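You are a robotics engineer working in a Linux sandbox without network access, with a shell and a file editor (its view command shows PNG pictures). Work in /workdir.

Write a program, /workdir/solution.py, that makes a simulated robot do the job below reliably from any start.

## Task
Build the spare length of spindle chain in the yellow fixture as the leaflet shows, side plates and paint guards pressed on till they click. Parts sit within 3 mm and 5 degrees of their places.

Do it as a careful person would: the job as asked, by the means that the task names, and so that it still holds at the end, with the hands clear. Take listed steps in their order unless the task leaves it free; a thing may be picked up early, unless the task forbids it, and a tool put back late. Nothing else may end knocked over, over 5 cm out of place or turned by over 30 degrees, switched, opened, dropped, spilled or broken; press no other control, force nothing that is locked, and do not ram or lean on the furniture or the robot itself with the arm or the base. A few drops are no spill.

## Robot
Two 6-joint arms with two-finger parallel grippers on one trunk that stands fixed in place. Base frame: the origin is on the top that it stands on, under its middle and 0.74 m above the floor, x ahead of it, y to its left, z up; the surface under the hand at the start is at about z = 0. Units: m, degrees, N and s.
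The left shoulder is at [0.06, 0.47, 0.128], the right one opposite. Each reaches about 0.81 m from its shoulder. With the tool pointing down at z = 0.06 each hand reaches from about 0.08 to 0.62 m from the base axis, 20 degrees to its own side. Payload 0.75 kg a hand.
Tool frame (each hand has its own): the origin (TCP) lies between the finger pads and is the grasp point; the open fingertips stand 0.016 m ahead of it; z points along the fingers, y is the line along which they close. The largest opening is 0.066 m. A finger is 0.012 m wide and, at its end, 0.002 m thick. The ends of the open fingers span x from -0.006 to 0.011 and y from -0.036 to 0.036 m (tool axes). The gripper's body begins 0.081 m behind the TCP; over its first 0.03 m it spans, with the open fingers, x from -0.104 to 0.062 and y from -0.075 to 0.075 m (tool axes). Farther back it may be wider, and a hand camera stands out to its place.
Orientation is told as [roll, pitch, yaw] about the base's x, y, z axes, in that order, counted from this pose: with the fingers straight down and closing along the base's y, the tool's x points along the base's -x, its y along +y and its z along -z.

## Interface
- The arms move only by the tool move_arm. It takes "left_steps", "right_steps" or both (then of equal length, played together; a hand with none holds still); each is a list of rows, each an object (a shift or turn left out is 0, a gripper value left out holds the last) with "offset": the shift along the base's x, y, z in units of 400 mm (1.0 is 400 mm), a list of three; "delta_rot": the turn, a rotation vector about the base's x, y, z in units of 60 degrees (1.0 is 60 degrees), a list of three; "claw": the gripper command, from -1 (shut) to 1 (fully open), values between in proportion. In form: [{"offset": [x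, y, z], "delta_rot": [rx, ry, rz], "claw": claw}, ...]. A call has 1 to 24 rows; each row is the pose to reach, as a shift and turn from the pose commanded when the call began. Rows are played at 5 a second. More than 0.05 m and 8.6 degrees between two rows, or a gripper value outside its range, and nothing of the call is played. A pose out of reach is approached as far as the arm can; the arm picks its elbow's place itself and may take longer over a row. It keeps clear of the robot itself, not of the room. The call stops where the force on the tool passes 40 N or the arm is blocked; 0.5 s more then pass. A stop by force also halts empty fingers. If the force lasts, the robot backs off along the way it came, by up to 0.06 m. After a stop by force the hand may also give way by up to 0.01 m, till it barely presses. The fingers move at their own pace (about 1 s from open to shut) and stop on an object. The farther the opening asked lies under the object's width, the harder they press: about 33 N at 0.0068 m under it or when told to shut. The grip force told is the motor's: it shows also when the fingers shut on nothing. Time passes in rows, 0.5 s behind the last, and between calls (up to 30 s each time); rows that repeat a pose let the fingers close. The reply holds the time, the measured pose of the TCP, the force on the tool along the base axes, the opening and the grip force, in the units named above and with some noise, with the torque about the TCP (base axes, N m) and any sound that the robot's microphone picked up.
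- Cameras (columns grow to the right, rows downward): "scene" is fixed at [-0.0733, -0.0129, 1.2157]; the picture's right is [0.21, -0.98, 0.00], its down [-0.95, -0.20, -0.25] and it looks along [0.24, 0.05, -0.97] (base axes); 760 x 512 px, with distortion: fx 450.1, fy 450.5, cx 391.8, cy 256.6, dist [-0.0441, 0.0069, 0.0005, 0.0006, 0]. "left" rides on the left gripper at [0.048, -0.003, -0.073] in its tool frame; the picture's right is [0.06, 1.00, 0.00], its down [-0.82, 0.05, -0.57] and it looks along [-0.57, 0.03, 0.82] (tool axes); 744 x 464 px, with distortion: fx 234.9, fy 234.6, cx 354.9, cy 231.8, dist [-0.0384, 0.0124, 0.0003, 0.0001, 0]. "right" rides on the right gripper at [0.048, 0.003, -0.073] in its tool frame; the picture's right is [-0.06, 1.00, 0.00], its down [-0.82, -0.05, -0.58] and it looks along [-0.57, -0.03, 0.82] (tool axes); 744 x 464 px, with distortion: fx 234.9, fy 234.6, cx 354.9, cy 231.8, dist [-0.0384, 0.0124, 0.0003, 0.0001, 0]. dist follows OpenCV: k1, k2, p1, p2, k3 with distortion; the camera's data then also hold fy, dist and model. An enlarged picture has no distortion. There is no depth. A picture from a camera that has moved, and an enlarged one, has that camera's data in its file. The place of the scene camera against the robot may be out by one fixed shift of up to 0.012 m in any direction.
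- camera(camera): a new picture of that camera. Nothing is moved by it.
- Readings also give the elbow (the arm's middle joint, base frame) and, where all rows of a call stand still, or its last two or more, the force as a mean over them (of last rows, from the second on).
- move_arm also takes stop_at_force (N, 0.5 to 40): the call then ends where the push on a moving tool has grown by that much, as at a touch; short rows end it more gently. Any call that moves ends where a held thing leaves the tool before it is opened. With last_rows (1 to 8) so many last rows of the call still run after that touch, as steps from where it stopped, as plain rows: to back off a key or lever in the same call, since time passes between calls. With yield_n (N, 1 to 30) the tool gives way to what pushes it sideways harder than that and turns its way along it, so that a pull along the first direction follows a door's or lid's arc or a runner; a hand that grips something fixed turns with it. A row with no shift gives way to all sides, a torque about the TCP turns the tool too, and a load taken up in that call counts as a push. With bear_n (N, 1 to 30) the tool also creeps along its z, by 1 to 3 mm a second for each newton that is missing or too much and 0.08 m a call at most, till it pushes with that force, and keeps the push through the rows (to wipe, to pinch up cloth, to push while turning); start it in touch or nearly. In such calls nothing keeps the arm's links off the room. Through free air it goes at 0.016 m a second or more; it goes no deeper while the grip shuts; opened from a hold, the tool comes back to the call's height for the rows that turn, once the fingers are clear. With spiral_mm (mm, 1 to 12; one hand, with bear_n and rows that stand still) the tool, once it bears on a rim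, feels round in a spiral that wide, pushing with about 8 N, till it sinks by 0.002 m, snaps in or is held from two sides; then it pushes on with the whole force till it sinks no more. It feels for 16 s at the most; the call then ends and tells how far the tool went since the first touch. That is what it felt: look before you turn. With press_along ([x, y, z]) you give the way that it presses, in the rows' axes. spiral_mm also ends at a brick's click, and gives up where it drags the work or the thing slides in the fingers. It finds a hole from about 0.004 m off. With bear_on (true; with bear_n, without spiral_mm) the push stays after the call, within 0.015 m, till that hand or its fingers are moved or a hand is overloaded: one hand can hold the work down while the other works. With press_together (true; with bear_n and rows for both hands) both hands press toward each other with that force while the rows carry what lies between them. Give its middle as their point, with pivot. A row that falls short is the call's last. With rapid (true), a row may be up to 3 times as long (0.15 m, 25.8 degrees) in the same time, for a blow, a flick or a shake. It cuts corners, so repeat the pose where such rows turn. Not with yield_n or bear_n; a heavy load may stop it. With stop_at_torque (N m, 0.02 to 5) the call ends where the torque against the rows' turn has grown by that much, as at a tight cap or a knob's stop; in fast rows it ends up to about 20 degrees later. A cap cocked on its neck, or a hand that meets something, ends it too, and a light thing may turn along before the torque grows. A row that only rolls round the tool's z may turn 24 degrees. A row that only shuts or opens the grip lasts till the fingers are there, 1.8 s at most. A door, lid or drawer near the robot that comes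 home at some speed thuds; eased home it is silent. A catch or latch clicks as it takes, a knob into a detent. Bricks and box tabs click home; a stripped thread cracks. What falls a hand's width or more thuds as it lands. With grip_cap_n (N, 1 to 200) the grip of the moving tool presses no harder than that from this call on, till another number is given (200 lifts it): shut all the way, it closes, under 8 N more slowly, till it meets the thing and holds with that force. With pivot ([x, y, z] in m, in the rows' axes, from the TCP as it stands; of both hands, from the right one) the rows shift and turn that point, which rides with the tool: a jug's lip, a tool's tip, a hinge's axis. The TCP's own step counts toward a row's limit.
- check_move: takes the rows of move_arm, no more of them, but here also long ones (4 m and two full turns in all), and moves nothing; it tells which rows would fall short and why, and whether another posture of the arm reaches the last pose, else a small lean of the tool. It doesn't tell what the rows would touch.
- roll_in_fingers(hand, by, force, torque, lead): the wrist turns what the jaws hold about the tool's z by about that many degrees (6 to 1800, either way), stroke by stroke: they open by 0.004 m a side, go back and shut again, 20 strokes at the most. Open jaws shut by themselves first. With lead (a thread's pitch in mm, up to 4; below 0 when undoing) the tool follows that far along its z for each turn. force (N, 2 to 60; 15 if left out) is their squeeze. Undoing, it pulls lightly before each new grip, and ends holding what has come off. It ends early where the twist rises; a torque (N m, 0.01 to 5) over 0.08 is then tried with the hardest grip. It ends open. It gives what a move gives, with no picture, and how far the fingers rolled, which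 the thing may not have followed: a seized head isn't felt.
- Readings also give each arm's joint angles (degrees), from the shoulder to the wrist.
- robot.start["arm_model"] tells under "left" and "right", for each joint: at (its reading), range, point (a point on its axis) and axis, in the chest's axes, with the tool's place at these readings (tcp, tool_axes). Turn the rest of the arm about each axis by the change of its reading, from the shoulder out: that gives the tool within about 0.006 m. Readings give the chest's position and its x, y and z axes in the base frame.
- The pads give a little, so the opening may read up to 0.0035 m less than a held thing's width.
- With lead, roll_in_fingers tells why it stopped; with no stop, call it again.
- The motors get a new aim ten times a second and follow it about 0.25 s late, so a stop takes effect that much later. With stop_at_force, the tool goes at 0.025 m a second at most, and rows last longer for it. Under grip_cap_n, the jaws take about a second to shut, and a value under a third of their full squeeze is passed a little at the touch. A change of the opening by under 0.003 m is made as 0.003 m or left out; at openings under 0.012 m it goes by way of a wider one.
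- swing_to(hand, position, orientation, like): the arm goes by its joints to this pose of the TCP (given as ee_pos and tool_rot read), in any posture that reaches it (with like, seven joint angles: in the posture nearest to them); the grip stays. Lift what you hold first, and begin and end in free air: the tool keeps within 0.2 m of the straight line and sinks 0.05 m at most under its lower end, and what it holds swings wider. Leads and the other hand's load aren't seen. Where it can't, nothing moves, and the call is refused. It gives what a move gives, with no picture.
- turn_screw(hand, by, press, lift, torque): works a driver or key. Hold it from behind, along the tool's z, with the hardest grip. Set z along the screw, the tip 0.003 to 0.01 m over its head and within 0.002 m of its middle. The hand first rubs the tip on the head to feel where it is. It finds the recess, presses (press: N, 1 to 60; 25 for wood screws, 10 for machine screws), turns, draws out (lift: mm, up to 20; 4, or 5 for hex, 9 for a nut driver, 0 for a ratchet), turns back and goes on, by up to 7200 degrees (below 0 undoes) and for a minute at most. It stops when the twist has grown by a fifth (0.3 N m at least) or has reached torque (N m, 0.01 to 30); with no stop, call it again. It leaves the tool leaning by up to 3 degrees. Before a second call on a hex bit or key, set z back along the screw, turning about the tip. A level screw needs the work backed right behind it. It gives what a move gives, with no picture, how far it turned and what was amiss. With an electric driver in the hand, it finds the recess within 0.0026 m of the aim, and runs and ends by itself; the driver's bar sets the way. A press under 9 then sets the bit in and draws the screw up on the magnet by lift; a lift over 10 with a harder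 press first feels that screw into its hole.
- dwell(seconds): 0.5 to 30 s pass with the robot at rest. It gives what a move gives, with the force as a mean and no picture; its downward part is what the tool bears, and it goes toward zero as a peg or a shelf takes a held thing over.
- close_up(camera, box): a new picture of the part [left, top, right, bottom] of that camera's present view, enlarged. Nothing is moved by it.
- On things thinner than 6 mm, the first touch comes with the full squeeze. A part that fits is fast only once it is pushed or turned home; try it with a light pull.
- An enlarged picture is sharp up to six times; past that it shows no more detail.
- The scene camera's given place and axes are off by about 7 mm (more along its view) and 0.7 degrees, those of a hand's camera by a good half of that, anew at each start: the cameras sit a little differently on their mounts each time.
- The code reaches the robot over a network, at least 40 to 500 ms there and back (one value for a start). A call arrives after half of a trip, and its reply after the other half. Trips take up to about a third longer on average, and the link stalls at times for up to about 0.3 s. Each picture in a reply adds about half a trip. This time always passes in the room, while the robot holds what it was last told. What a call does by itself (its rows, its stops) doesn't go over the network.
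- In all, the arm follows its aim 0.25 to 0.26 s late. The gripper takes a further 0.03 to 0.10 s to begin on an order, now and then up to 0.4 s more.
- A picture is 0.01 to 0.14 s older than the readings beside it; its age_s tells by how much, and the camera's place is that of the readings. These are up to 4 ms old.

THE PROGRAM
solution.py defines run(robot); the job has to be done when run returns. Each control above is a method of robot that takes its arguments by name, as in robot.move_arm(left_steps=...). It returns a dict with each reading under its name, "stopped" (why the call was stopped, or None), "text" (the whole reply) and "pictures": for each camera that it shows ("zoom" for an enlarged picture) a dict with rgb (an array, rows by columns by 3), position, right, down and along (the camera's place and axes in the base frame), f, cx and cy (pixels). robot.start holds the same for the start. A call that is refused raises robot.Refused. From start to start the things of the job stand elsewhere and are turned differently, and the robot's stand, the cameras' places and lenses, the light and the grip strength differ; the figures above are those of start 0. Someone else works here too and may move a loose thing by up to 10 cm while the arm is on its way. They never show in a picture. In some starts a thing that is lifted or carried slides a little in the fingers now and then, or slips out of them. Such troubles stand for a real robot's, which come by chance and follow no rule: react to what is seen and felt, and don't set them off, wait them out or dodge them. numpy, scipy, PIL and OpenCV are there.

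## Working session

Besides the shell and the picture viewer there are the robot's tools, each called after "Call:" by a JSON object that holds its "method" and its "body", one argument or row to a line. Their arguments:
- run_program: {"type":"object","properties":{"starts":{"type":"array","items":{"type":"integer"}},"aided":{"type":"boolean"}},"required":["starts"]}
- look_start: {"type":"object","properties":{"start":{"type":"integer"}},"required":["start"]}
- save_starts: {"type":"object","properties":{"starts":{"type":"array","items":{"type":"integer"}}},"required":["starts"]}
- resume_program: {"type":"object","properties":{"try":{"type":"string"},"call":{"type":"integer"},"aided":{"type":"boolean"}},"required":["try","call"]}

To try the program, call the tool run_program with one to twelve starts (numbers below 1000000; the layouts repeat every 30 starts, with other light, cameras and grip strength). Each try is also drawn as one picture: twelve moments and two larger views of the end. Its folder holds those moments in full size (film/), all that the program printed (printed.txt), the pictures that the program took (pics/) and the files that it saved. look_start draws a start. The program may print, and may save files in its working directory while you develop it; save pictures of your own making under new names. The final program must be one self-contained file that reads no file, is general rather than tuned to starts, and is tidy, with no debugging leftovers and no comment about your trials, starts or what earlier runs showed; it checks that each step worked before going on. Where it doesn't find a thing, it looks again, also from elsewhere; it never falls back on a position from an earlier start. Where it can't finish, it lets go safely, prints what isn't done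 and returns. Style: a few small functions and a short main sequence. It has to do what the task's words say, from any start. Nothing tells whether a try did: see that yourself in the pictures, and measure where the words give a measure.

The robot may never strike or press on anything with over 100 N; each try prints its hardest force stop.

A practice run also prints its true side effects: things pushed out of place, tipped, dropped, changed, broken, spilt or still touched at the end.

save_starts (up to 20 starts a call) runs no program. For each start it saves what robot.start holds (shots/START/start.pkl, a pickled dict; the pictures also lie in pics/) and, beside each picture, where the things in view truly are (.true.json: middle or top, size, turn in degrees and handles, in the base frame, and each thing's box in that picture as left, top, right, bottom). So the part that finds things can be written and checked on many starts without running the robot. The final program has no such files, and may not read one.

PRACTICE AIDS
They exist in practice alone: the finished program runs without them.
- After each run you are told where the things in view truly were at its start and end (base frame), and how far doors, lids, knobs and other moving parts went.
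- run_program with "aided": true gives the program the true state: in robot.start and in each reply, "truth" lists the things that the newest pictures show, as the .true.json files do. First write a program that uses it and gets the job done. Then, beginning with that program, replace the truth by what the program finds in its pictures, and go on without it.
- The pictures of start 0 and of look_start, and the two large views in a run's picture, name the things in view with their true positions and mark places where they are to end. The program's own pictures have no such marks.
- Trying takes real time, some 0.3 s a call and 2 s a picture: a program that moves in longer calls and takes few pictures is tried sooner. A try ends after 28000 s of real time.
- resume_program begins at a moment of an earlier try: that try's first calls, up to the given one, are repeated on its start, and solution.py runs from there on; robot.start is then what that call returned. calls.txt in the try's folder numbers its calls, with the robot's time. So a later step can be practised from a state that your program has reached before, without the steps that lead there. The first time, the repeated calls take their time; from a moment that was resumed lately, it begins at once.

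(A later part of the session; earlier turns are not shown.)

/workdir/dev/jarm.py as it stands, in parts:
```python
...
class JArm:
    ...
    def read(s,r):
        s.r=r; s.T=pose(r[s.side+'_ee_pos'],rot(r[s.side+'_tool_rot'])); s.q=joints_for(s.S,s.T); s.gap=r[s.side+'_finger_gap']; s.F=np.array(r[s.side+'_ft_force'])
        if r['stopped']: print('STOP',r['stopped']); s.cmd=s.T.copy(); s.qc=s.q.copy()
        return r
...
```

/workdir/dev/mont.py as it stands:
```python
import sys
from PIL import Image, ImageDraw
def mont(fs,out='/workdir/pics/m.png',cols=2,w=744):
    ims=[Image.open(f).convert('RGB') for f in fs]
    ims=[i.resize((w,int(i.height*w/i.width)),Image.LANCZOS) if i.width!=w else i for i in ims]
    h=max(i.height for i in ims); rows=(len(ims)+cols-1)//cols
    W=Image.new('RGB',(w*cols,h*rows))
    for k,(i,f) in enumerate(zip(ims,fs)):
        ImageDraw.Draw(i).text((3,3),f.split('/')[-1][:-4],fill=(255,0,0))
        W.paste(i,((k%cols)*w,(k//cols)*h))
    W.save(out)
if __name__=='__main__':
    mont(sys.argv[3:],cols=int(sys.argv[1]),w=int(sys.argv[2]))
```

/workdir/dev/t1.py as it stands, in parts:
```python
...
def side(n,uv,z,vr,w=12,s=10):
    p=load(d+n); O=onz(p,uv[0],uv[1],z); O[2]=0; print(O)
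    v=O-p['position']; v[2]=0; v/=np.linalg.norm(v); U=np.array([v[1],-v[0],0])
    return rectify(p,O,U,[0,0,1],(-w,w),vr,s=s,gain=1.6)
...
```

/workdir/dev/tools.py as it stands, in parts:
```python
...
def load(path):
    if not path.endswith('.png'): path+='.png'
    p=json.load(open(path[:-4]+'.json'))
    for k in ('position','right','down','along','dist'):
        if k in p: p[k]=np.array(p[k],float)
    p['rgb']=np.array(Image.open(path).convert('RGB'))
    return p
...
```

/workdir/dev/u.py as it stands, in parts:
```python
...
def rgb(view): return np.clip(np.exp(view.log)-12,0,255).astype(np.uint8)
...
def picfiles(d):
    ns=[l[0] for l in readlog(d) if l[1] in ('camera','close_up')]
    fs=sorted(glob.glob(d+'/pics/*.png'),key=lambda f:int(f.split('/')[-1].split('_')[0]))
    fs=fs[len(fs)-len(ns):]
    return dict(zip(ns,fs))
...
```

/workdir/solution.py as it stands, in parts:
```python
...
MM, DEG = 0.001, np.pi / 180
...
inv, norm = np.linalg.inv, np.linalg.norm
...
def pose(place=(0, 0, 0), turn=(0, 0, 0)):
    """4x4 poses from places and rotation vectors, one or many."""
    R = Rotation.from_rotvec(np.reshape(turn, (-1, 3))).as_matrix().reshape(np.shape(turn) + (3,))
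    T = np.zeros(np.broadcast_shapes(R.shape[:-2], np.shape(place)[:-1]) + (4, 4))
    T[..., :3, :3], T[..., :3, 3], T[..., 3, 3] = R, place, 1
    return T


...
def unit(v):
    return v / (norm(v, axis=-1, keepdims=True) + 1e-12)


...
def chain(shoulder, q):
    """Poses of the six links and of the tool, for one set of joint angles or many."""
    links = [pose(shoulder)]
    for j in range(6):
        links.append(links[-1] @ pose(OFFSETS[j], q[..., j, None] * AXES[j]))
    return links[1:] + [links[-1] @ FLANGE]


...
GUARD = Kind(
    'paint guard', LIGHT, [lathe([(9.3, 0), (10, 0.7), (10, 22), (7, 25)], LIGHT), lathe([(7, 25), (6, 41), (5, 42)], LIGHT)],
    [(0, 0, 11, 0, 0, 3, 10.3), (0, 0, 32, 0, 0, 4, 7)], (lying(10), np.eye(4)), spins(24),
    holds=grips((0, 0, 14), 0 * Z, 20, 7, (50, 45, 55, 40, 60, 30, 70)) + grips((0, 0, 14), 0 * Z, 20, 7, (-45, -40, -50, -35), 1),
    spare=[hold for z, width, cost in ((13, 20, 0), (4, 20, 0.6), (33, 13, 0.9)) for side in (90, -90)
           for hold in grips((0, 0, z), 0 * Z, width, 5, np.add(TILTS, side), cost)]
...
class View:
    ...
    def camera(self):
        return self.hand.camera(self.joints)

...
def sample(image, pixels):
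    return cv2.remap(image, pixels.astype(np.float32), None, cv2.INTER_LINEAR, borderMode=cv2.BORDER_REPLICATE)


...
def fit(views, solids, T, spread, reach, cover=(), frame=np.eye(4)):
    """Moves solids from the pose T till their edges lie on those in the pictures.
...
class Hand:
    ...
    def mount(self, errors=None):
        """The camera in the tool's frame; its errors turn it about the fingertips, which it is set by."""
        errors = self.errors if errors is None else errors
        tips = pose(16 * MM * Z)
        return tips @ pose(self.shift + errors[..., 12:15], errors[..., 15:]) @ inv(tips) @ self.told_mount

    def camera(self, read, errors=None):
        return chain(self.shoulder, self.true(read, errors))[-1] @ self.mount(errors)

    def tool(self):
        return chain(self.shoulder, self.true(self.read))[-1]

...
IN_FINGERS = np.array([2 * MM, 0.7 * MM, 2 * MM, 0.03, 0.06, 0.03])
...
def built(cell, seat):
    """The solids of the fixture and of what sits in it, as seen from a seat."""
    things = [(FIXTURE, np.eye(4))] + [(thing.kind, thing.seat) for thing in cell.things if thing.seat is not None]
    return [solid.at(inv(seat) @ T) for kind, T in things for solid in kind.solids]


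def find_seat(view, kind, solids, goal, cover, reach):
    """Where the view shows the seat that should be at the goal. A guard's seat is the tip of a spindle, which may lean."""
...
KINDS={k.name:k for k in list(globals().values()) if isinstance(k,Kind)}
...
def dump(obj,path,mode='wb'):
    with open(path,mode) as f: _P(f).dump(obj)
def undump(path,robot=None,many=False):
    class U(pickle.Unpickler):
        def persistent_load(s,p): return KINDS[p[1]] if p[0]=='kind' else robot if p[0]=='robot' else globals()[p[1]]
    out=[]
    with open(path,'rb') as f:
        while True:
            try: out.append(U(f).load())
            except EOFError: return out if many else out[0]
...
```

```bash
cd /workdir && ls runs/017_start4/o04[4-7]* runs/017_start0/o05[89]* | tr '\n' ' '
```

```text
runs/017_start0/o0580.jpg runs/017_start0/o0582.jpg runs/017_start0/o0587.jpg runs/017_start0/o0589.jpg runs/017_start0/o0593.jpg runs/017_start0/o0595.jpg runs/017_start0/o0597.jpg runs/017_start4/o0444.jpg runs/017_start4/o0447.jpg runs/017_start4/o0450.jpg runs/017_start4/o0452.jpg runs/017_start4/o0458.jpg runs/017_start4/o0460.jpg runs/017_start4/o0464.jpg runs/017_start4/o0466.jpg runs/017_start4/o0468.jpg runs/017_start4/o0471.jpg runs/017_start4/o0473.jpg runs/017_start4/o0475.jpg runs/017_start4/o0478.jpg 
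```

```bash
cd /workdir && rm -f pics/m.png; python3 dev/mont.py 2 900 runs/017_start4/o0460.jpg runs/017_start4/o0464.jpg runs/017_start4/o0621.jpg runs/017_start4/o0625.jpg runs/017_start0/o0589.jpg runs/017_start0/o0593.jpg
```

```text
(no output)
```

View /workdir/pics/m.png

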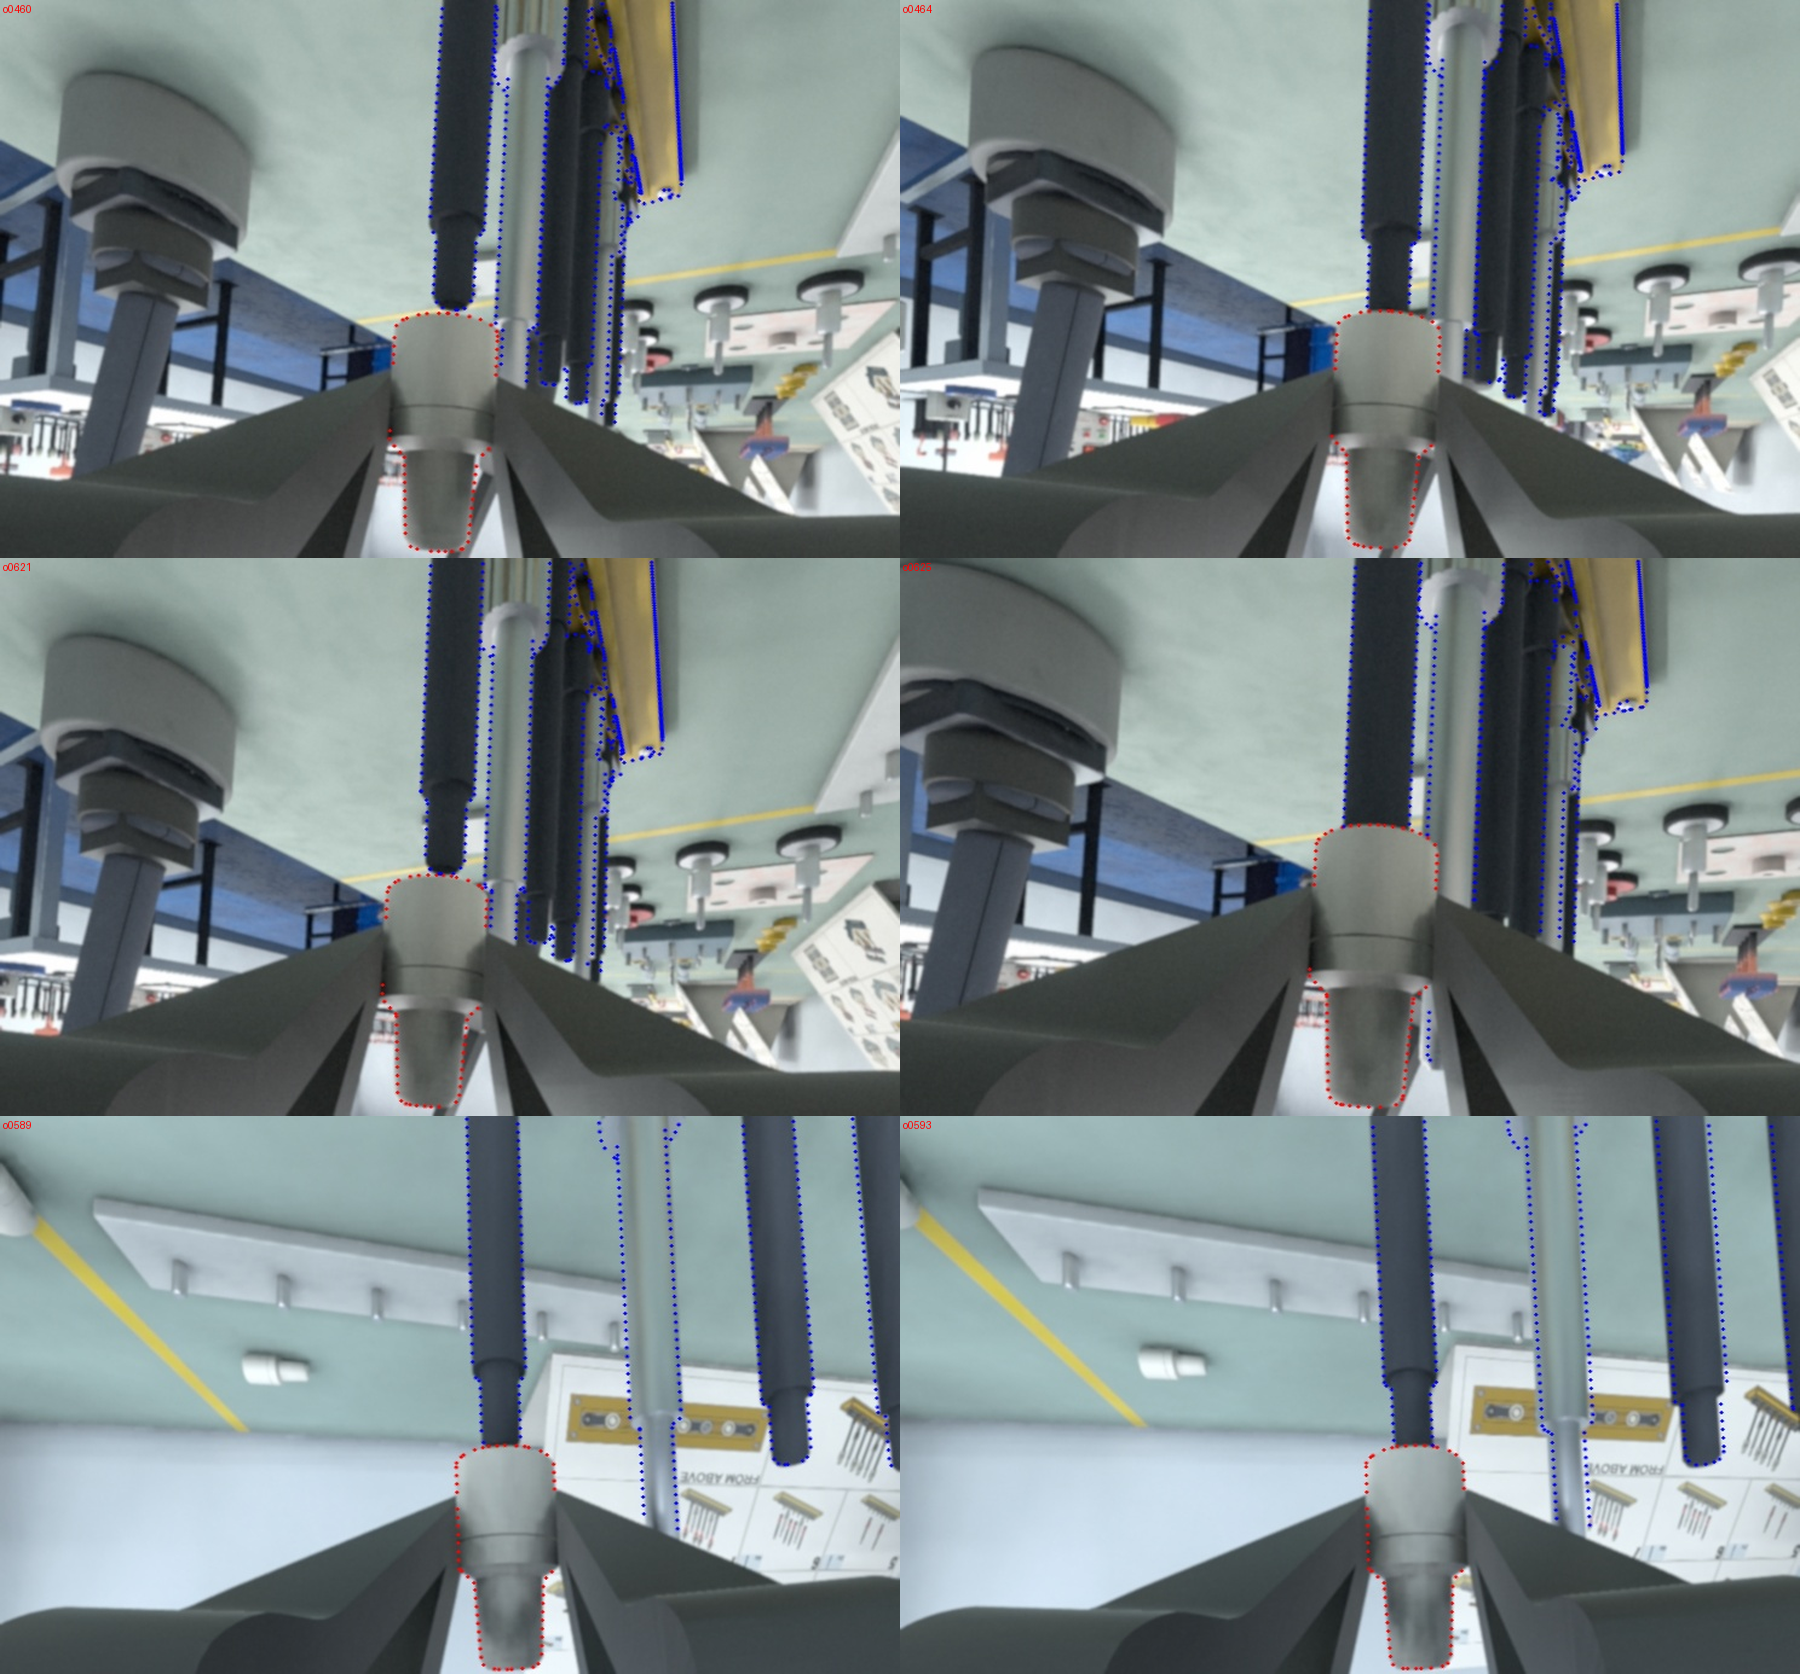

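```bash
cd /workdir && cat > dev/t40.py <<'E'
import sys; sys.path.insert(0,'/workdir'); sys.path.insert(0,'/workdir/dev')
import solution as M, glob, re, numpy as np
from solution import *
np.set_printoptions(linewidth=200,suppress=True,precision=1)
RUN=sys.argv[1] if len(sys.argv)>1 else '017'
res={}
for d in sorted(glob.glob(f'/workdir/runs/{RUN}_start*'),key=lambda d:int(d.split('start')[1])):
    L=open(d+'/notes.txt').read().split('\n')
    V={v.n:(v,items) for v,items in undump(d+'/views.pkl',many=True)}
    ms=[]
    for l in L:
        w=l.split()
        if 'TAKE' in l: kind=' '.join(w[3:5]); side=w[5]; hold=w[6]; ms=[]
        if ' measure ' in l: ms.append((int(w[0]),np.array(re.search(r'off=\[(.*?)\]',l).group(1).split(),float)))
        if 'PLACED' in l:
            n,off=ms[-1]; v,items=V[n]; T=items[1][1]
            cam=v.camera(); way=unit((T[:3,3]-cam[:3,3])*(1,1,0)); side_=np.cross(Z,way)
            o=T[:3,:3]@off[:3]
            res.setdefault(kind,[]).append((d.split('start')[1],side[0],hold,o@way,o@side_,o[2]))
for k,r in res.items():
    a=np.array([x[3:] for x in r]); print(k,len(r),'mean',a.mean(0),'sd',a.std(0))
    if k in('paint guard','black spindle','silver spindle'): print('   ',' '.join('%s%s%s:%.1f'%(x[0],x[1],x[2],x[3]) for x in r))
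E
python3 dev/t40.py
```

```text
pin link 36 mean [ 0.1 -0.1  0.7] sd [0.5 0.5 0.7]
roller link 48 mean [ 0.9 -0.2 -1. ] sd [0.7 0.4 0.7]
side plate 33 mean [ 0.8 -0.1  1.1] sd [0.6 0.3 1. ]
silver spindle 18 mean [-0.2 -0.1 -0.6] sd [0.9 0.6 0.9]
    0r0:-0.7 0l0:0.4 1r0:-0.7 1l3:-1.0 3r0:-0.4 3r3:-0.9 4r0:-0.6 4r0:1.3 5r0:-1.5 5r0:-1.1 8r0:1.1 8r0:-1.3 11r0:0.5 11r0:0.5 12r0:1.3 12r0:-0.4 17r0:0.1 17r0:-0.7
black spindle 36 mean [ 0.3 -0.1 -1.3] sd [3.7 0.8 0.7]
    0l0:2.5 0r0:0.8 0l0:2.0 0l0:2.8 1l0:0.3 1r0:0.4 1l1:1.1 1l1:0.3 3r0:1.2 3l0:-0.0 3r0:1.0 3r0:0.8 4r0:0.3 4l0:1.0 4r0:0.0 4r1:-0.0 5r0:-0.0 5l3:1.2 5r0:0.8 5r1:1.9 8r0:0.4 8l3:1.1 8r1:-0.5 8r1:1.4 11r0:0.3 11l0:1.4 11r0:1.1 11r0:-21.0 12r0:0.6 12l0:1.2 12r0:0.2 12r0:3.1 17l0:1.1 17r0:-1.0 17l0:1.6 17l1:2.8
paint guard 34 mean [-0.2 -0.1  1.1] sd [0.9 1.  1.1]
    0l4:-1.9 0r0:-0.2 0l2:-0.0 0r0:-0.0 1l0:-2.0 1l0:-0.4 3l0:-0.2 3r6:-0.8 3l2:-0.1 3l0:-0.4 4l0:-2.1 4l4:-0.4 4l6:-1.3 4r0:0.6 5l0:-1.3 5r0:-0.7 5l6:0.3 5r0:0.9 8l0:0.6 8r0:-0.7 8r2:-0.1 8l0:1.4 11l4:-1.9 11r0:1.6 11l2:-0.1 11r0:-0.9 12r0:0.1 12l0:-0.4 12r2:-0.5 12l0:-0.3 17l4:1.4 17l6:0.6 17r0:0.4 17r0:0.6
```

```bash
cd /workdir && cat > dev/rec.py <<'E'
# recorded actions of a run: cell before, views with restored pictures
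import sys; sys.path.insert(0,'/workdir'); sys.path.insert(0,'/workdir/dev')
import solution as M, glob, re, numpy as np, os, cv2
from PIL import Image
import u
def actions(run,starts=None):
    for d in sorted(glob.glob(f'/workdir/runs/{run}_start*'),key=lambda d:int(d.split('start')[1])):
        st=int(d.split('start')[1])
        if starts and st not in starts: continue
        V={v.n:(v,items) for v,items in M.undump(d+'/views.pkl',many=True)}; P=u.picfiles(d)
        cells=sorted(int(f.split('cell')[-1][:-4]) for f in glob.glob(d+'/cell*.pkl'))
        a=None
        for l in open(d+'/notes.txt'):
            w=l.split()
            if 'TAKE' in l or 'PRESS' in l:
                if a: yield a
                n=int(w[0]); a=dict(start=st,d=d,n=n,what=w[2],kind=M.KINDS[' '.join(w[3:5])],side=w[5],hold=w[6],cell=d+'/cell%d.pkl'%max(c for c in cells if c<=n),lines=[],V=V,P=P)
            if a: a['lines'].append(l)
        if a: yield a
def view(a,n):
    v,items=a['V'][n]
    v.rgb=np.array(Image.open(a['P'][n]).convert('RGB'))
    v.log=np.log(cv2.GaussianBlur(v.rgb.astype(np.float32),(0,0),0.7)+12); v.colour=np.exp(v.log)
    return v,items
def seat_solids(a,T):
    cell=M.undump(a['cell']); step=[s for s in M.LEAFLET_STEPS if s.kind is a['kind']][0]
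    s=M.inv(cell.fixture.pose)@T; u_=min(step.places,key=lambda u:abs(u*1e-3-s[0,3]))
    yaw=np.arctan2(s[1,0],s[0,0]); k=len(a['kind'].turns); yaw=np.round(yaw/(2*np.pi/k))*2*np.pi/k
    seat=M.pose((u_*1e-3,0,step.height*1e-3),yaw*M.Z)
    return cell,seat,M.built(cell,seat)
E
cat > dev/t41.py <<'E'
from rec import *
from solution import *
np.set_printoptions(linewidth=200,suppress=True,precision=2)
def make(mode):
    def edge_strength(view, pixels, normals, tones, reach):
        s = np.arange(-reach, reach + 1)
        line = pixels[:, None] + s[:, None] * normals[:, None]
        across = (normals @ [[0, 1], [-1, 0]])[:, None]
        if mode=='log':
            colour = sum(sample(view.log, line + k * across) for k in (-2, 0, 2)) / 3
            step = -2.5 * gaussian_filter1d(colour, 1.0, axis=1, order=1)
        else:
            im=view.colour if mode=='lin' else view.colour**2
            colour = sum(sample(im, line + k * across) for k in (-2, 0, 2)) / 3
            step = -2.5 * gaussian_filter1d(colour, 1.0, axis=1, order=1)/gaussian_filter1d(colour, 12.0, axis=1,truncate=2)/(1 if mode=='lin' else 2)
        contrast = np.where(tones.any(1)[:, None], (step * tones[:, None]).sum(2), 0.6 * norm(step, axis=2))
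        contrast = np.maximum(contrast - 0.01, 0)
        around = np.maximum(cv2.dilate(contrast, np.ones((1, 7), np.uint8)), 1e-6)
        return s, (contrast / around) ** 4 * around / (around + 0.08)
    return edge_strength
res={}
for a in actions('017',[int(x) for x in sys.argv[1:]]):
    if a['what']!='TAKE' or not any('PLACED' in l for l in a['lines']): continue
    n=[int(l.split()[0]) for l in a['lines'] if ' measure ' in l][-1]
    v,items=view(a,n); kind=a['kind']; part,seen=items[0][1],items[1][1]
    if norm((inv(seen)@part)[:3,3])>0.008: continue
    cell,seat,solids=seat_solids(a,seen)
    way=unit((seen[:3,3]-v.camera()[:3,3])*(1,1,0)); B=np.array([way,np.cross(Z,way),Z]); tool=v.camera()@inv(v.hand.mount())
    for mode in ('log','lin','sq'):
        M.edge_strength=make(mode); P,S=part,seen
        for _ in range(2):
            P,sc,_=fit([v],kind.solids,P,IN_FINGERS,np.array([2,1,1])*MM,[(solids,S)],inv(P)@tool@pose(10*MM*Z))
            G,s2,_=fit([v],solids,S,[2*MM]*3+[.01]*3,np.array([2,1,1])*MM,[(kind.solids,P)])
            S=find_seat(v,kind,solids,S,[(kind.solids,P)],(2,1,1)) if kind is GUARD else G
        res.setdefault((kind.name,mode),[]).append(np.r_[B@(P-S)[:3,3]/MM,B@(P-G)[:3,3]/MM,sc,s2])
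pickle.dump(res,open('/tmp/t41_%s.pkl'%sys.argv[1],'wb'))
E
cd dev; (OMP_NUM_THREADS=1 python3 t41.py 0 1 3 4 9 14 & OMP_NUM_THREADS=1 python3 t41.py 5 8 11 12 17 19; wait); python3 - <<'E'
import pickle,numpy as np
np.set_printoptions(linewidth=200,suppress=True,precision=2)
A=pickle.load(open('/tmp/t41_0.pkl','rb')); B=pickle.load(open('/tmp/t41_5.pkl','rb'))
for k in A:
    a=np.array(A[k]+B[k]); print(k,len(a),'mean',a.mean(0),'sd',a.std(0)[:6])
E
```

```text
('pin link', 'log') 36 mean [ 0.08 -0.06  0.64  0.08 -0.06  0.64  0.51  0.72] sd [0.5  0.52 0.71 0.5  0.52 0.71]
('pin link', 'lin') 36 mean [ 0.03 -0.06  0.65  0.03 -0.06  0.65  0.52  0.69] sd [0.51 0.53 0.78 0.51 0.53 0.78]
('pin link', 'sq') 36 mean [ 0.14 -0.08  0.7   0.14 -0.08  0.7   0.48  0.64] sd [0.58 0.57 0.93 0.58 0.57 0.93]
('roller link', 'log') 48 mean [ 1.   -0.38 -1.01  1.   -0.38 -1.01  0.61  0.67] sd [0.87 0.6  0.93 0.87 0.6  0.93]
('roller link', 'lin') 48 mean [ 0.79 -0.31 -0.76  0.79 -0.31 -0.76  0.6   0.67] sd [0.9  0.67 0.91 0.9  0.67 0.91]
('roller link', 'sq') 48 mean [ 0.53 -0.42 -0.47  0.53 -0.42 -0.47  0.57  0.64] sd [1.09 0.71 0.94 1.09 0.71 0.94]
('side plate', 'log') 33 mean [ 0.68 -0.07  1.3   0.68 -0.07  1.3   0.7   0.55] sd [0.66 0.29 0.88 0.66 0.29 0.88]
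('side plate', 'lin') 33 mean [ 0.81 -0.09  1.24  0.81 -0.09  1.24  0.69  0.55] sd [0.68 0.27 0.92 0.68 0.27 0.92]
('side plate', 'sq') 33 mean [ 0.92 -0.09  1.22  0.92 -0.09  1.22  0.66  0.55] sd [0.71 0.27 1.1  0.71 0.27 1.1 ]
('silver spindle', 'log') 18 mean [-0.37 -0.06 -0.42 -0.37 -0.06 -0.42  0.66  0.69] sd [0.8 0.6 0.9 0.8 0.6 0.9]
('silver spindle', 'lin') 18 mean [-0.1  -0.12 -0.17 -0.1  -0.12 -0.17  0.66  0.68] sd [0.62 0.59 0.79 0.62 0.59 0.79]
('silver spindle', 'sq') 18 mean [ 0.13 -0.18  0.07  0.13 -0.18  0.07  0.65  0.6 ] sd [0.56 0.58 0.62 0.56 0.58 0.62]
('black spindle', 'log') 35 mean [ 1.12 -0.08 -1.4   1.12 -0.08 -1.4   0.79  0.61] sd [1.16 0.85 0.64 1.16 0.85 0.64]
('black spindle', 'lin') 35 mean [ 0.85 -0.12 -0.76  0.85 -0.12 -0.76  0.78  0.6 ] sd [1.49 0.87 0.67 1.49 0.87 0.67]
('black spindle', 'sq') 35 mean [ 0.44 -0.13 -0.17  0.44 -0.13 -0.17  0.73  0.55] sd [1.37 0.88 0.79 1.37 0.88 0.79]
('paint guard', 'log') 34 mean [-0.53 -0.05  1.13 -0.15 -0.12  1.12  0.52  0.54] sd [1.06 0.66 1.16 1.88 0.81 1.15]
('paint guard', 'lin') 34 mean [ 0.29 -0.04  1.11  0.17 -0.12  1.12  0.53  0.54] sd [0.81 0.67 1.12 1.72 0.84 1.12]
('paint guard', 'sq') 34 mean [ 0.83 -0.05  1.05  0.34 -0.13  1.09  0.52  0.51] sd [0.8  0.68 1.16 1.71 0.86 1.18]
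```

```bash
cd /workdir && cat > dev/t42.py <<'E'
from rec import *
from solution import *
np.set_printoptions(linewidth=200,suppress=True,precision=1)
num=lambda l,k: np.array(re.search(k+r'=\[(.*?)\]',l).group(1).split(),float)
stats={}
for a in actions(sys.argv[1]):
    if a['what']!='TAKE': continue
    rows=[]; sett=[]
    for l in a['lines']:
        if 'settle' in l: sett.append(num(l,'miss'))
        if ' measure ' in l: last=int(l.split()[0]); moff=num(l,'off'); mseat=num(l,'seat')
        if 'entered' in l: v,items=a['V'][last]; T=items[1][1]; way=unit((T[:3,3]-v.camera()[:3,3])*(1,1,0)); B=np.array([way,np.cross(Z,way),Z]); ent=B@T[:3,:3]@num(l,'off')[:3]; ns=len(sett); ms=B@sett[-1]; sett=[]; q=v.joints/DEG
        if 'RETRY' in l or 'PLACED' in l:
            ok='PLACED' in l; rows.append((ok,ns,ms,ent,B@T[:3,:3]@moff[:3],q))
    if rows:
        stats.setdefault(a['kind'].name,[]).append((len(rows),rows[0][1]))
        if len(rows)>1 and a['kind'].name in sys.argv[2]:
            print(a['start'],a['n'],a['kind'].name,a['side'],a['hold'],'q',rows[0][5].round())
            for r in rows: print('    ','ok ' if r[0] else 'NO ',r[1],'settle',r[2],'entered',r[3],'seen',r[4])
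for k,r in stats.items(): r=np.array(r); print(k,len(r),'first',(r[:,0]==1).sum(),'settles',np.bincount(r[:,1]))
E
cd dev; python3 t42.py 017 "side plate,roller link,black spindle,silver spindle"
```

```text
0 300 silver spindle right 5 q [ 85.  41. -36. -48.  60.  69.]
     NO  5 settle [0.8 0.6 1.2] entered [ 5.4  2.5 25.6] seen [-1.3  0.9 27.4]
     NO  5 settle [1.2 1.8 2.7] entered [ 5.7  2.9 27.2] seen [-3.8  1.7 27.3]
     NO  5 settle [ 0.5 -0.2  2.7] entered [ 4.9  1.  27. ] seen [-6.3  0.3 27.9]
     NO  5 settle [1.8 0.1 3.2] entered [ 5.8  1.3 27.6] seen [-2.3  0.3 27.4]
     NO  5 settle [2.1 0.6 2.5] entered [ 4.7  2.1 26.9] seen [-2.  -0.3 27.4]
4 235 side plate right 0 q [ 68.  33. -20.  -1.  76. -23.]
     NO  5 settle [-1.4 -2.1 -0.7] entered [-0.3 -2.7 22.4] seen [-0.8 -2.2 23.3]
     NO  5 settle [-2.2 -0.  -1.9] entered [ 0.  -1.7 23.4] seen [-0.6 -1.1 24.8]
     ok  5 settle [0.4 0.4 1.1] entered [ 0.9  0.7 19. ] seen [ 1.1  0.  -0. ]
5 239 roller link left 3 q [-70.  44. -41.  -6.  67.  21.]
     NO  5 settle [0.4 0.4 0.8] entered [ 1.8  0.8 36.1] seen [ 2.3  0.8 17.7]
     ok  4 settle [0.4 0.  0.1] entered [ 1.   0.2 37.7] seen [ 1.9 -0.1 -1.4]
5 341 side plate right 5 q [ 64.  28.  -7.  19.  45. -37.]
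     NO  2 settle [-0.6 -0.1 -0.4] entered [ 1.1 -1.3 23.8] seen [ 1.6 -1.2 23.2]
     NO  5 settle [-0.5 -0.5 -0.7] entered [ 0.7 -0.9 23.1] seen [ 1.  -0.7 22.9]
     ok  1 settle [-0.3  0.4 -0.5] entered [ 1.6 -0.7 19.9] seen [ 1.1 -0.6  0.8]
8 439 black spindle right 1 q [ 63.  19. -15.   7.  77. -28.]
     NO  3 settle [-0.   0.3 -0.1] entered [ 4.4 -0.8 21.4] seen [ 4.5 -0.4 22. ]
     ok  1 settle [-0.4  0.7 -0.2] entered [-0.5  1.6 15.2] seen [ 1.4  1.6 -1.1]
9 202 side plate right 1 q [ 69.  45. -40.   4.  75. -22.]
     NO  2 settle [-0.4 -0.5  0.7] entered [ 0.8 -1.  24. ] seen [ 0.9 -1.1 24. ]
     NO  1 settle [-0.6 -0.1 -0.8] entered [-0.7 -0.3 21.9] seen [-1.7 -1.  21.4]
     NO  5 settle [-0.5  1.3 -2.5] entered [-0.   0.5 21.3] seen [-1.6 -0.4 21.7]
     NO  4 settle [ 0.  -0.4 -1.3] entered [ 2.9 -0.8 25.3] seen [ 4.1 -0.8 24.5]
     NO  5 settle [-0.1 -0.5 -0.1] entered [ 1.5 -1.  24. ] seen [ 1.8 -1.  24.1]
11 282 side plate right 0 q [ 69.  45. -40.  -2.  82. 158.]
     NO  4 settle [0.3 0.  0.3] entered [ 0.5 -0.1 22.8] seen [ 0.5  0.3 22.2]
     ok  4 settle [ 0.2 -0.6  0.2] entered [ 0.6  0.2 17.8] seen [ 0.4 -0.1 -0.3]
12 379 black spindle right 0 q [ 63.  14.  -4.   9.  62. -29.]
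     NO  2 settle [-0.3 -0.6 -0.8] entered [ 4.  -1.9 21.3] seen [ 3.4 -1.3 21.5]
     NO  5 settle [-0.2 -0.4 -0.2] entered [ 4.3 -0.9 21.4] seen [ 3.9 -2.  21.6]
     ok  1 settle [ 0.3 -0.2  0.2] entered [ 1.2  0.8 16.2] seen [ 3.2  1.8 -0.9]
17 136 roller link left 0 q [-65.  30. -16.  -1.  77.  26.]
     NO  5 settle [ 1.1 -1.8 -0.4] entered [ 2.4 -1.4 42.1] seen [ 2.2 -1.7 42. ]
     NO  5 settle [1.1 1.6 1.5] entered [ 2.9  1.8 42.2] seen [ 3.1  1.5 42.3]
     ok  2 settle [ 0.1 -0.2  0.3] entered [-1.1 -0.5 36.4] seen [-0.  -0.9 -0.2]
19 304 side plate right 0 q [ 69.  54. -58.   1.  96. -19.]
     NO  2 settle [-0.1 -0.2  0.3] entered [ 1.  -0.3 24.6] seen [ 0.9 -0.3 25.1]
     ok  1 settle [-0.1  0.1 -0.7] entered [ 0.3 -0.2 19.6] seen [ 1.  -0.5 -0. ]
pin link 36 first 35 settles [ 0  2  7  4  2 21]
roller link 49 first 47 settles [ 0 14 14  9  4  8]
side plate 34 first 29 settles [0 8 9 6 6 5]
silver spindle 19 first 18 settles [0 1 9 1 1 7]
black spindle 37 first 35 settles [ 0  3 19  6  3  6]
paint guard 38 first 29 settles [ 0 17 13  7  1]
```

```bash
cd /workdir && cat > dev/t43.py <<'E'
from rec import *
from solution import *
np.set_printoptions(linewidth=200,suppress=True,precision=0)
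num=lambda l,k: np.array(re.search(k+r'=\[(.*?)\]',l).group(1).split(),float)
seen=set()
for a in actions(sys.argv[1]):
    if a['what']!='PRESS' or a['kind'] is not GUARD: continue
    q=np.array(re.search(r'\[(.*?)\]',a['lines'][0]).group(1).split(),float)
    key=(a['start'],tuple(q.round()[:3]))
    if key in seen and a['start']==1: continue
    seen.add(key)
    T=chain(np.zeros(3),q*DEG)[-1]; tilt=np.degrees(np.arccos(-T[2,2])); rad=np.array([np.cos(q[0]*DEG),np.sin(q[0]*DEG),0]); B=np.array([rad,np.cross(Z,rad),Z])
    s=''
    for l in a['lines']:
        if ' push ' in l:
            o=num(l,'off'); tip=B@T[:3,:3]@(o[:3]+np.cross(o[3:]*DEG,[0,0,16])); F=B@num(l,'F')
            s+=' %s:(%.0f,%.0f,%.0f|%.0f)%s'%(l.split()[3],*tip,F[2],'!' if 'snap' in l else '')
    print(a['start'],a['n'],a['side'][0],q,'t%.0f'%tilt,s)
E
cd dev; python3 t43.py 017
```

```text
0 499 l [-56.  -0.   4.   0.  87.  95.] t0  10:(1,-0,-4|14) 15:(2,1,-4|16) 20:(1,0,-5|20)!
0 658 r [ 67.  24. -31.   1.  86.  -7.] t10  10:(-4,-2,-3|10) 15:(-7,-1,-4|12) 20:(-6,-2,-4|17) 25:(-9,-2,-5|22)!
0 703 l [-62.  11. -11.   0.  90. 104.] t0  10:(-0,-0,-4|11) 15:(-1,-0,-4|15) 20:(-0,-0,-4|18) 25:(-1,-0,-5|22)!
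0 758 l [ -64.   17.  -20.   -0.   93. -107.] t0  10:(1,0,-4|5) 15:(-0,-0,-4|8) 20:(-0,-0,-4|12) 25:(-0,-0,-4|18) 29:(-0,-0,-4|20) 33:(0,-1,-5|24)!
1 449 l [-55.  -1.   5.   0.  87.  95.] t0  10:(1,3,-4|10) 15:(1,6,-4|15) 20:(1,9,-4|20) 25:(1,12,-4|21) 29:(1,15,-5|27)!
1 496 l [-67.  24. -30.   1.  86.  -7.] t10  10:(-3,4,-3|5) 15:(-4,5,-3|9) 20:(-7,8,-4|13) 25:(-8,10,-4|16) 29:(-8,12,-4|21)
3 468 l [-60.   7.  -6.   0.  89.  90.] t0  10:(1,-1,-4|13) 15:(-0,-1,-4|15) 20:(-1,-0,-5|20) 25:(-1,-0,-5|24) 29:(-1,-0,-5|26) 33:(-2,-0,-5|30)!
3 528 r [ 65.  21. -26.   0.  95. 110.] t0  10:(-2,-3,-3|6) 15:(-3,-3,-4|11) 20:(-5,-5,-4|12) 25:(-4,-6,-5|17) 29:(-4,-6,-5|21)!
3 576 l [ -64.   20.  -24.   -0.   94. -109.] t0  10:(-1,-0,-4|7) 15:(-1,-0,-4|10) 20:(-3,-0,-4|14) 25:(-2,-0,-5|18)!
3 621 l [-67.  20. -24.   1.  84.  -6.] t10  10:(-4,-1,-4|6) 15:(-5,-1,-4|11) 20:(-7,-2,-5|17) 25:(-8,-3,-5|18) 29:(-9,-4,-5|21) 33:(-10,-5,-6|25) 36:(-10,-6,-6|29) 39:(-12,-7,-6|30)
3 639 l [-67.  20. -24.   1.  84.  -6.] t10  10:(-3,-1,-4|8) 15:(-5,-2,-4|10) 20:(-5,-2,-4|13) 25:(-7,-4,-5|19) 29:(-7,-5,-5|21) 33:(-8,-7,-5|24) 36:(-9,-8,-6|28)!
4 628 l [-64.  15. -17.   0.  92. 101.] t0  10:(-3,-2,-3|1) 15:(-4,-3,-4|10) 20:(-4,-4,-4|14) 25:(-5,-4,-4|15) 29:(-6,-4,-5|18) 33:(-6,-4,-5|24) 36:(-8,-5,-5|24) 39:(-7,-5,-6|31)!
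4 664 l [-67.  22. -28.  -1.  85.   8.] t10  10:(-5,-1,-5|6) 15:(-6,-2,-6|10) 20:(-7,-2,-7|13)!
4 695 r [  63.   11.  -12.   -0.   90. -102.] tnan  10:(0,-0,-4|7) 15:(-1,0,-4|12) 20:(-1,0,-5|17)!
4 740 r [ 67.  18. -21.  -1.  83.   7.] t10  10:(-6,2,-5|6) 15:(-7,2,-5|11) 20:(-9,4,-6|15) 25:(-11,5,-6|18) 29:(-12,6,-6|23)
4 755 r [ 67.  18. -21.  -1.  83.   7.] t10  10:(-5,0,-5|7) 15:(-7,2,-5|9) 20:(-8,2,-6|16) 25:(-9,3,-5|18) 29:(-10,5,-6|24) 33:(-11,5,-6|30) 36:(-13,5,-7|31)!
5 537 l [-64.  16. -18.   0.  92. 101.] t0  10:(-1,-0,-4|4) 15:(-2,-1,-4|7) 20:(-2,-1,-4|12) 25:(-2,-1,-5|17) 29:(-3,-2,-5|20)!
5 594 r [  62.   12.  -13.   -0.   91. -103.] t0  10:(-2,-2,-4|9) 15:(-2,-2,-4|13) 20:(-2,-3,-5|18)!
5 628 l [-68.  23. -29.   1.  86.  -8.] t10  10:(-2,-1,-4|6) 15:(-4,-2,-5|9) 20:(-6,-3,-6|14) 25:(-9,-4,-6|16) 29:(-8,-5,-6|21) 33:(-9,-6,-7|26) 36:(-11,-7,-7|28)
5 646 l [-68.  23. -29.   1.  86.  -8.] t10  10:(-4,-1,-4|7) 15:(-5,-2,-5|10) 20:(-8,-3,-6|13) 25:(-11,-4,-6|16)!
5 694 r [ 66.  19. -22.  -1.  83.   6.] t10  10:(-3,0,-4|7) 15:(-3,0,-4|10) 20:(-4,-0,-4|14) 25:(-7,-0,-6|18) 29:(-8,-1,-6|21) 33:(-8,-1,-6|28) 36:(-10,-1,-6|28) 39:(-9,-1,-6|33)!
8 487 l [ -63.   16.  -19.   -0.   93. -107.] t0  10:(1,-0,-4|7) 15:(-0,-1,-4|9) 20:(-1,-1,-4|14) 25:(-2,-2,-4|17) 29:(-2,-3,-5|19)!
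8 523 r [  62.   12.  -13.   -0.   91. -103.] t0  10:(-1,1,-3|11) 15:(-1,-0,-4|14) 20:(-3,-0,-4|16) 25:(-4,-1,-5|21)!
8 570 r [ 66.  19. -22.  -1.  83.   6.] t10  10:(-3,-1,-4|7) 15:(-5,-1,-5|12) 20:(-7,-1,-5|14) 25:(-8,-1,-6|20) 29:(-9,-1,-6|24) 33:(-11,-1,-6|28) 36:(-11,-2,-6|30) 39:(-12,-2,-6|34) 46:(-13,-3,-6|4)!
8 639 l [-67.  24. -30.   1.  86.  -7.] t10  10:(-3,-1,-4|7) 15:(-5,-2,-4|10) 20:(-6,-3,-5|14) 25:(-7,-4,-5|18)!
11 495 l [-63.  15. -17.   0.  92. 102.] t0  10:(-1,1,-3|8) 15:(-2,2,-3|12) 20:(-2,2,-3|16) 25:(-3,3,-4|18) 29:(-3,3,-4|26) 33:(-4,4,-5|29)!
11 533 r [  62.   14.  -15.   -0.   91. -104.] t0  10:(-0,1,-4|10) 15:(-0,2,-4|12) 20:(-1,4,-4|16) 25:(-1,5,-4|17) 29:(-1,5,-4|24)!
11 566 l [-67.  23. -28.   1.  85.  -7.] t10  10:(-5,0,-5|5) 15:(-6,0,-5|10) 20:(-7,0,-5|14) 25:(-9,1,-6|18) 29:(-11,0,-6|19) 33:(-11,1,-6|24) 36:(-12,1,-6|28) 39:(-13,0,-7|31)
11 584 l [-67.  23. -28.   1.  85.  -7.] t10  10:(-2,1,-4|7) 15:(-6,1,-5|10) 20:(-7,1,-5|15) 25:(-8,1,-5|19) 29:(-9,1,-5|21) 33:(-10,1,-6|28) 36:(-11,1,-6|29) 39:(-12,1,-6|33) 46:(-13,2,-5|5)!
11 636 r [ 66.  20. -24.  -1.  84.   5.] t10  10:(-2,2,-4|9) 15:(-4,3,-4|11) 20:(-5,6,-5|16) 25:(-6,8,-5|20) 29:(-7,8,-5|26)!
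12 450 r [  63.   12.  -13.   -0.   91. -102.] t0  10:(-1,1,-4|9) 15:(-2,1,-4|11) 20:(-2,2,-5|15)!
12 496 l [-64.  15. -16.   0.  92. 101.] tnan  10:(-2,0,-4|10) 15:(-4,2,-4|12) 20:(-5,2,-5|17) 25:(-5,2,-5|21) 29:(-6,4,-5|22) 33:(-5,4,-6|28)!
12 548 r [ 67.  19. -23.  -1.  84.   7.] t10  10:(-4,3,-4|5) 15:(-4,3,-4|8) 20:(-5,4,-5|14) 25:(-7,6,-6|18)!
12 595 l [-68.  22. -27.   1.  85.  -8.] t10  10:(-5,0,-4|1) 15:(-7,1,-6|8) 20:(-7,1,-6|12) 25:(-10,1,-7|16) 29:(-10,1,-7|21) 33:(-12,1,-7|24) 36:(-12,1,-7|28)
12 612 l [-68.  22. -27.   1.  85.  -8.] t10  10:(-5,-0,-5|2) 15:(-7,-0,-6|9) 20:(-8,-0,-6|13) 25:(-8,1,-6|17) 29:(-11,0,-7|20) 33:(-11,0,-7|26) 36:(-12,1,-7|29) 39:(-12,0,-7|34) 46:(-14,0,-7|38)
12 631 l [-68.  22. -27.   1.  85.  -8.] t10  10:(-4,1,-4|5) 15:(-6,1,-5|8) 20:(-8,1,-6|12) 25:(-9,2,-6|18) 29:(-11,2,-6|21) 33:(-11,2,-6|27) 36:(-13,2,-7|28)
12 648 l [-68.  22. -27.   1.  85.  -8.] t10  10:(-6,2,-5|4) 15:(-7,1,-5|9) 20:(-9,1,-6|12) 25:(-11,2,-7|16) 29:(-11,2,-7|22) 33:(-11,2,-7|27) 36:(-14,3,-7|28)
12 665 l [-68.  22. -27.   1.  85.  -8.] t10  10:(-6,1,-4|7) 15:(-8,1,-5|8) 20:(-10,1,-6|13) 25:(-10,1,-6|17) 29:(-13,2,-6|20)
12 680 l [-68.  22. -27.   1.  85.  -8.] t10  10:(-4,1,-4|7) 15:(-5,-0,-5|12) 20:(-8,-0,-5|13)!
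17 472 l [-63.  16. -19.   0.  92. 102.] t0  10:(-1,1,-3|0) 15:(-0,1,-4|11) 20:(-1,2,-5|15)!
17 503 l [-67.  24. -30.   1.  86.  -7.] t10  10:(-3,1,-4|4) 15:(-3,1,-4|11) 20:(-5,1,-5|14) 25:(-7,1,-5|18)!
17 548 r [  62.   12.  -13.   -0.   91. -103.] t0  10:(-3,1,-4|3) 15:(-4,2,-5|11) 20:(-4,2,-5|15)!
17 596 r [ 66.  19. -22.  -1.  83.   6.] t10  10:(-5,2,-4|6) 15:(-6,4,-4|11) 20:(-7,4,-4|13) 25:(-9,6,-5|20) 29:(-10,6,-6|23) 33:(-10,8,-6|30) 36:(-11,9,-6|30)!/workdir/dev/t43.py:12: RuntimeWarning: invalid value encountered in arccos
  T=chain(np.zeros(3),q*DEG)[-1]; tilt=np.degrees(np.arccos(-T[2,2])); rad=np.array([np.cos(q[0]*DEG),np.sin(q[0]*DEG),0]); B=np.array([rad,np.cross(Z,rad),Z])
```

```bash
cd /workdir && show(){ awk -v a=$2 -v b=$3 '$1>=a && $1<=b' runs/017_start$1/notes.txt | grep -v "  seat\|settle" | cut -c1-${4:-150}; }; show 0 511 578 200| sed 's/(.fix.*lea[^)]*),//' ; echo; show 3 483 509 260; echo; show 1 387 404; show 17 415 424; rm -f pics/m.png; python3 dev/mont.py 3 600 runs/017_start0/o0526.jpg runs/017_start0/o0528.jpg runs/017_start0/o0554.jpg runs/017_start3/o0486.jpg runs/017_start1/o040[1-4].jpg runs/017_start17/o042[3-4].jpg runs/017_start0/o031[0-9].jpg
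```

```text
511 870s TAKE paint guard left 24 3.14 [178.6 73.4 10.5] [84.0 111.5 10.0]
513 874s spot paint guard 0.55 step=[-0.0 -0.5 0.6 0.2 0.1 0.0]
515 876s spot paint guard 0.41 step=[-0.6 -0.2 -0.2 -0.0 0.4 -0.0]
517 878s gripped 19.50 miss=[0.6 1.0 -0.3 -0.2 -0.0 -0.0]
518 880s lifted 19.50
520 884s   in fingers [4.9 3.0 4.4 4.8] 0 [-2.4 -2.0 -0.1 0.2 2.7 -0.4] 19.50
522 888s laid F=[-0.7 1.4 10.6] off=[0.1 0.6 1.3 0.1 0.2 -0.1]
524 892s TAKE paint guard right 0 1.95 [96.5 94.7 10.0] [255.9 -1.0 154.0]
528 905s spot paint guard 0.14 step=[3.1 4.1 5.1 4.4 0.0 0.0]
528 905s TROUBLE a paint guard is not where it was
552 952s stock [ ('pai', 534, -131, 10, 0.84), ('pai', 389, -201, 10, 0.67), ('pai', 9
552 952s TAKE paint guard right 0 1.93 [97.1 93.3 10.0] [255.9 -1.0 154.0]
554 968s spot paint guard 0.14 step=[3.2 4.4 3.8 3.7 0.0 0.0]
554 968s TROUBLE a paint guard is not where it was
578 1020s stock [ ('pai', 534, -131, 10, 0.95), ('pai', 389, -201, 10, 0.76), ('pai', 
578 1020s TAKE paint guard right 0 1.88 [95.8 92.1 10.1] [255.9 -1.0 154.0]

483 884s TAKE paint guard right 26 3.57 [308.1 -88.3 10.2] [301.6 -209.8 10.0]
486 895s spot paint guard 0.07 step=[-0.4 -10.9 0.8 -3.7 -0.0 -0.0]
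486 895s TROUBLE a paint guard is not where it was
509 940s stock [('fix', 257, 38, 18, 0.0), ('rac', 423, -82, 4, 0.75), ('tra', 201, -189, 11, 0.69), ('lea', 567, 233, 132, 0.73), ('pai', 78, 35, 10, 0.93), ('pai', 80, -32, 10, 0.88), ('pai', 351, -166, 10, 0.79)]
509 940s TAKE paint guard right 6 2.22 [350.6 -165.5 10.0] [255.5 -50.0 154.0]

387 673s PLACED black spindle 0.85 off=[-0.1 -0.1 -0.4 0.5 -0.1 -0.1]
387 673s TAKE black spindle left 1 0.63 [387.9 53.1 77.0] [262.8 112.3 36.0]
389 675s spot black spindle 0.83 step=[1.3 0.0 -1.8 -0.3 0.1 -1.2]
391 678s spot black spindle 0.86 step=[0.4 0.1 -1.9 0.0 0.3 -0.8]
393 680s gripped 10.20 miss=[0.3 -0.5 1.0 0.0 0.1 0.0]
394 683s lifted 10.20
396 685s   in fingers [8.7 7.7 6.3 4.4 4.5 5.7 5.8] 0 [-0.5 1.7 1.4 0.3 1.3 0.3] 10.20
396 685s measure seat=[0.4 0.2 0.1 -0.2 -0.4 0.1] off=[-1.2 1.5 68.3 -0.2 1.7 -0.3]
398 688s   in fingers [8.6] 0 [-0.1 -0.0 -0.1 0.2 1.0 -0.1] 10.20
398 688s measure seat=[0.3 0.0 -0.6 0.0 -0.4 0.0] off=[-2.2 -0.2 28.4 -0.2 1.4 -0.0]
401 695s entered off=[2.4 0.4 20.1 0.2 -0.4 -0.3] F=[0.1 -0.1 5.9]
402 695s   in fingers [8.6] 0 [-0.3 0.2 0.3 0.6 0.6 -0.1] 10.20
402 695s measure seat=[-0.1 0.2 -0.1 0.0 0.1 0.0] off=[1.8 -0.7 20.0 -0.4 0.1 -0.3]
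402 695s RETRY
404 697s   in fingers [7.9 6.8 6.9 6.9 6.2 6.2 7.9] 0 [0.0 0.0 -0.2 0.2 0.6 -0.3] 10.20
404 697s measure seat=[-0.1 -0.3 0.2 -0.1 -0.1 0.1] off=[-0.3 -0.6 34.4 -0.6 1.0 -0.1]
404 697s TROUBLE a black spindle sits askew in the fingers
415 693s PLACED black spindle 0.89 off=[0.5 0.6 -0.2 -0.3 -0.2 0.0]
415 693s TAKE black spindle left 0 0.74 [412.6 18.0 76.4] [260.9 6.5 36.0]
417 696s spot black spindle 0.88 step=[0.2 0.5 -0.3 0.0 -0.1 -0.9]
419 698s spot black spindle 0.89 step=[-0.2 0.2 -0.8 -0.0 0.1 -0.3]
421 701s gripped 10.30 miss=[-0.0 -0.2 -0.2 -0.0 -0.2 0.0]
422 703s lifted 10.30
424 705s   in fingers [8.8 6.4 5.5 4.3 4.4 7.9 7.2] 0 [-0.5 1.5 0.5 0.5 -1.0 0.2] 10.30
424 705s measure seat=[-0.6 -0.2 0.2 -0.1 -0.2 0.1] off=[3.8 1.7 67.6 -0.2 -0.5 -0.5]
424 705s TROUBLE a black spindle sits askew in the fingersTraceback (most recent call last):
  File "/workdir/dev/mont.py", line 13, in <module>
    mont(sys.argv[3:],cols=int(sys.argv[1]),w=int(sys.argv[2]))
    ~~~~^^^^^^^^^^^^^^^^^^^^^^^^^^^^^^^^^^^^^^^^^^^^^^^^^^^^^^^
  File "/workdir/dev/mont.py", line 4, in mont
    ims=[Image.open(f).convert('RGB') for f in fs]
         ~~~~~~~~~~^^^
    fp = builtins.open(filename, "rb")
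FileNotFoundError: [Errno 2] No such file or directory: 'runs/017_start0/o0526.jpg'
```

View /workdir/pics/m.png

```text
The path /workdir/pics/m.png does not exist. Please provide a valid path.
```

```bash
cd /workdir && rm -f pics/m.png; python3 dev/mont.py 3 600 runs/017_start0/o0528.jpg runs/017_start0/o0554.jpg runs/017_start0/o0580.jpg runs/017_start3/o0486.jpg runs/017_start1/o0404.jpg runs/017_start17/o0424.jpg $(ls runs/017_start0/o03[01]?.jpg | tail -4 | head -3)
```

```text
(no output)
```

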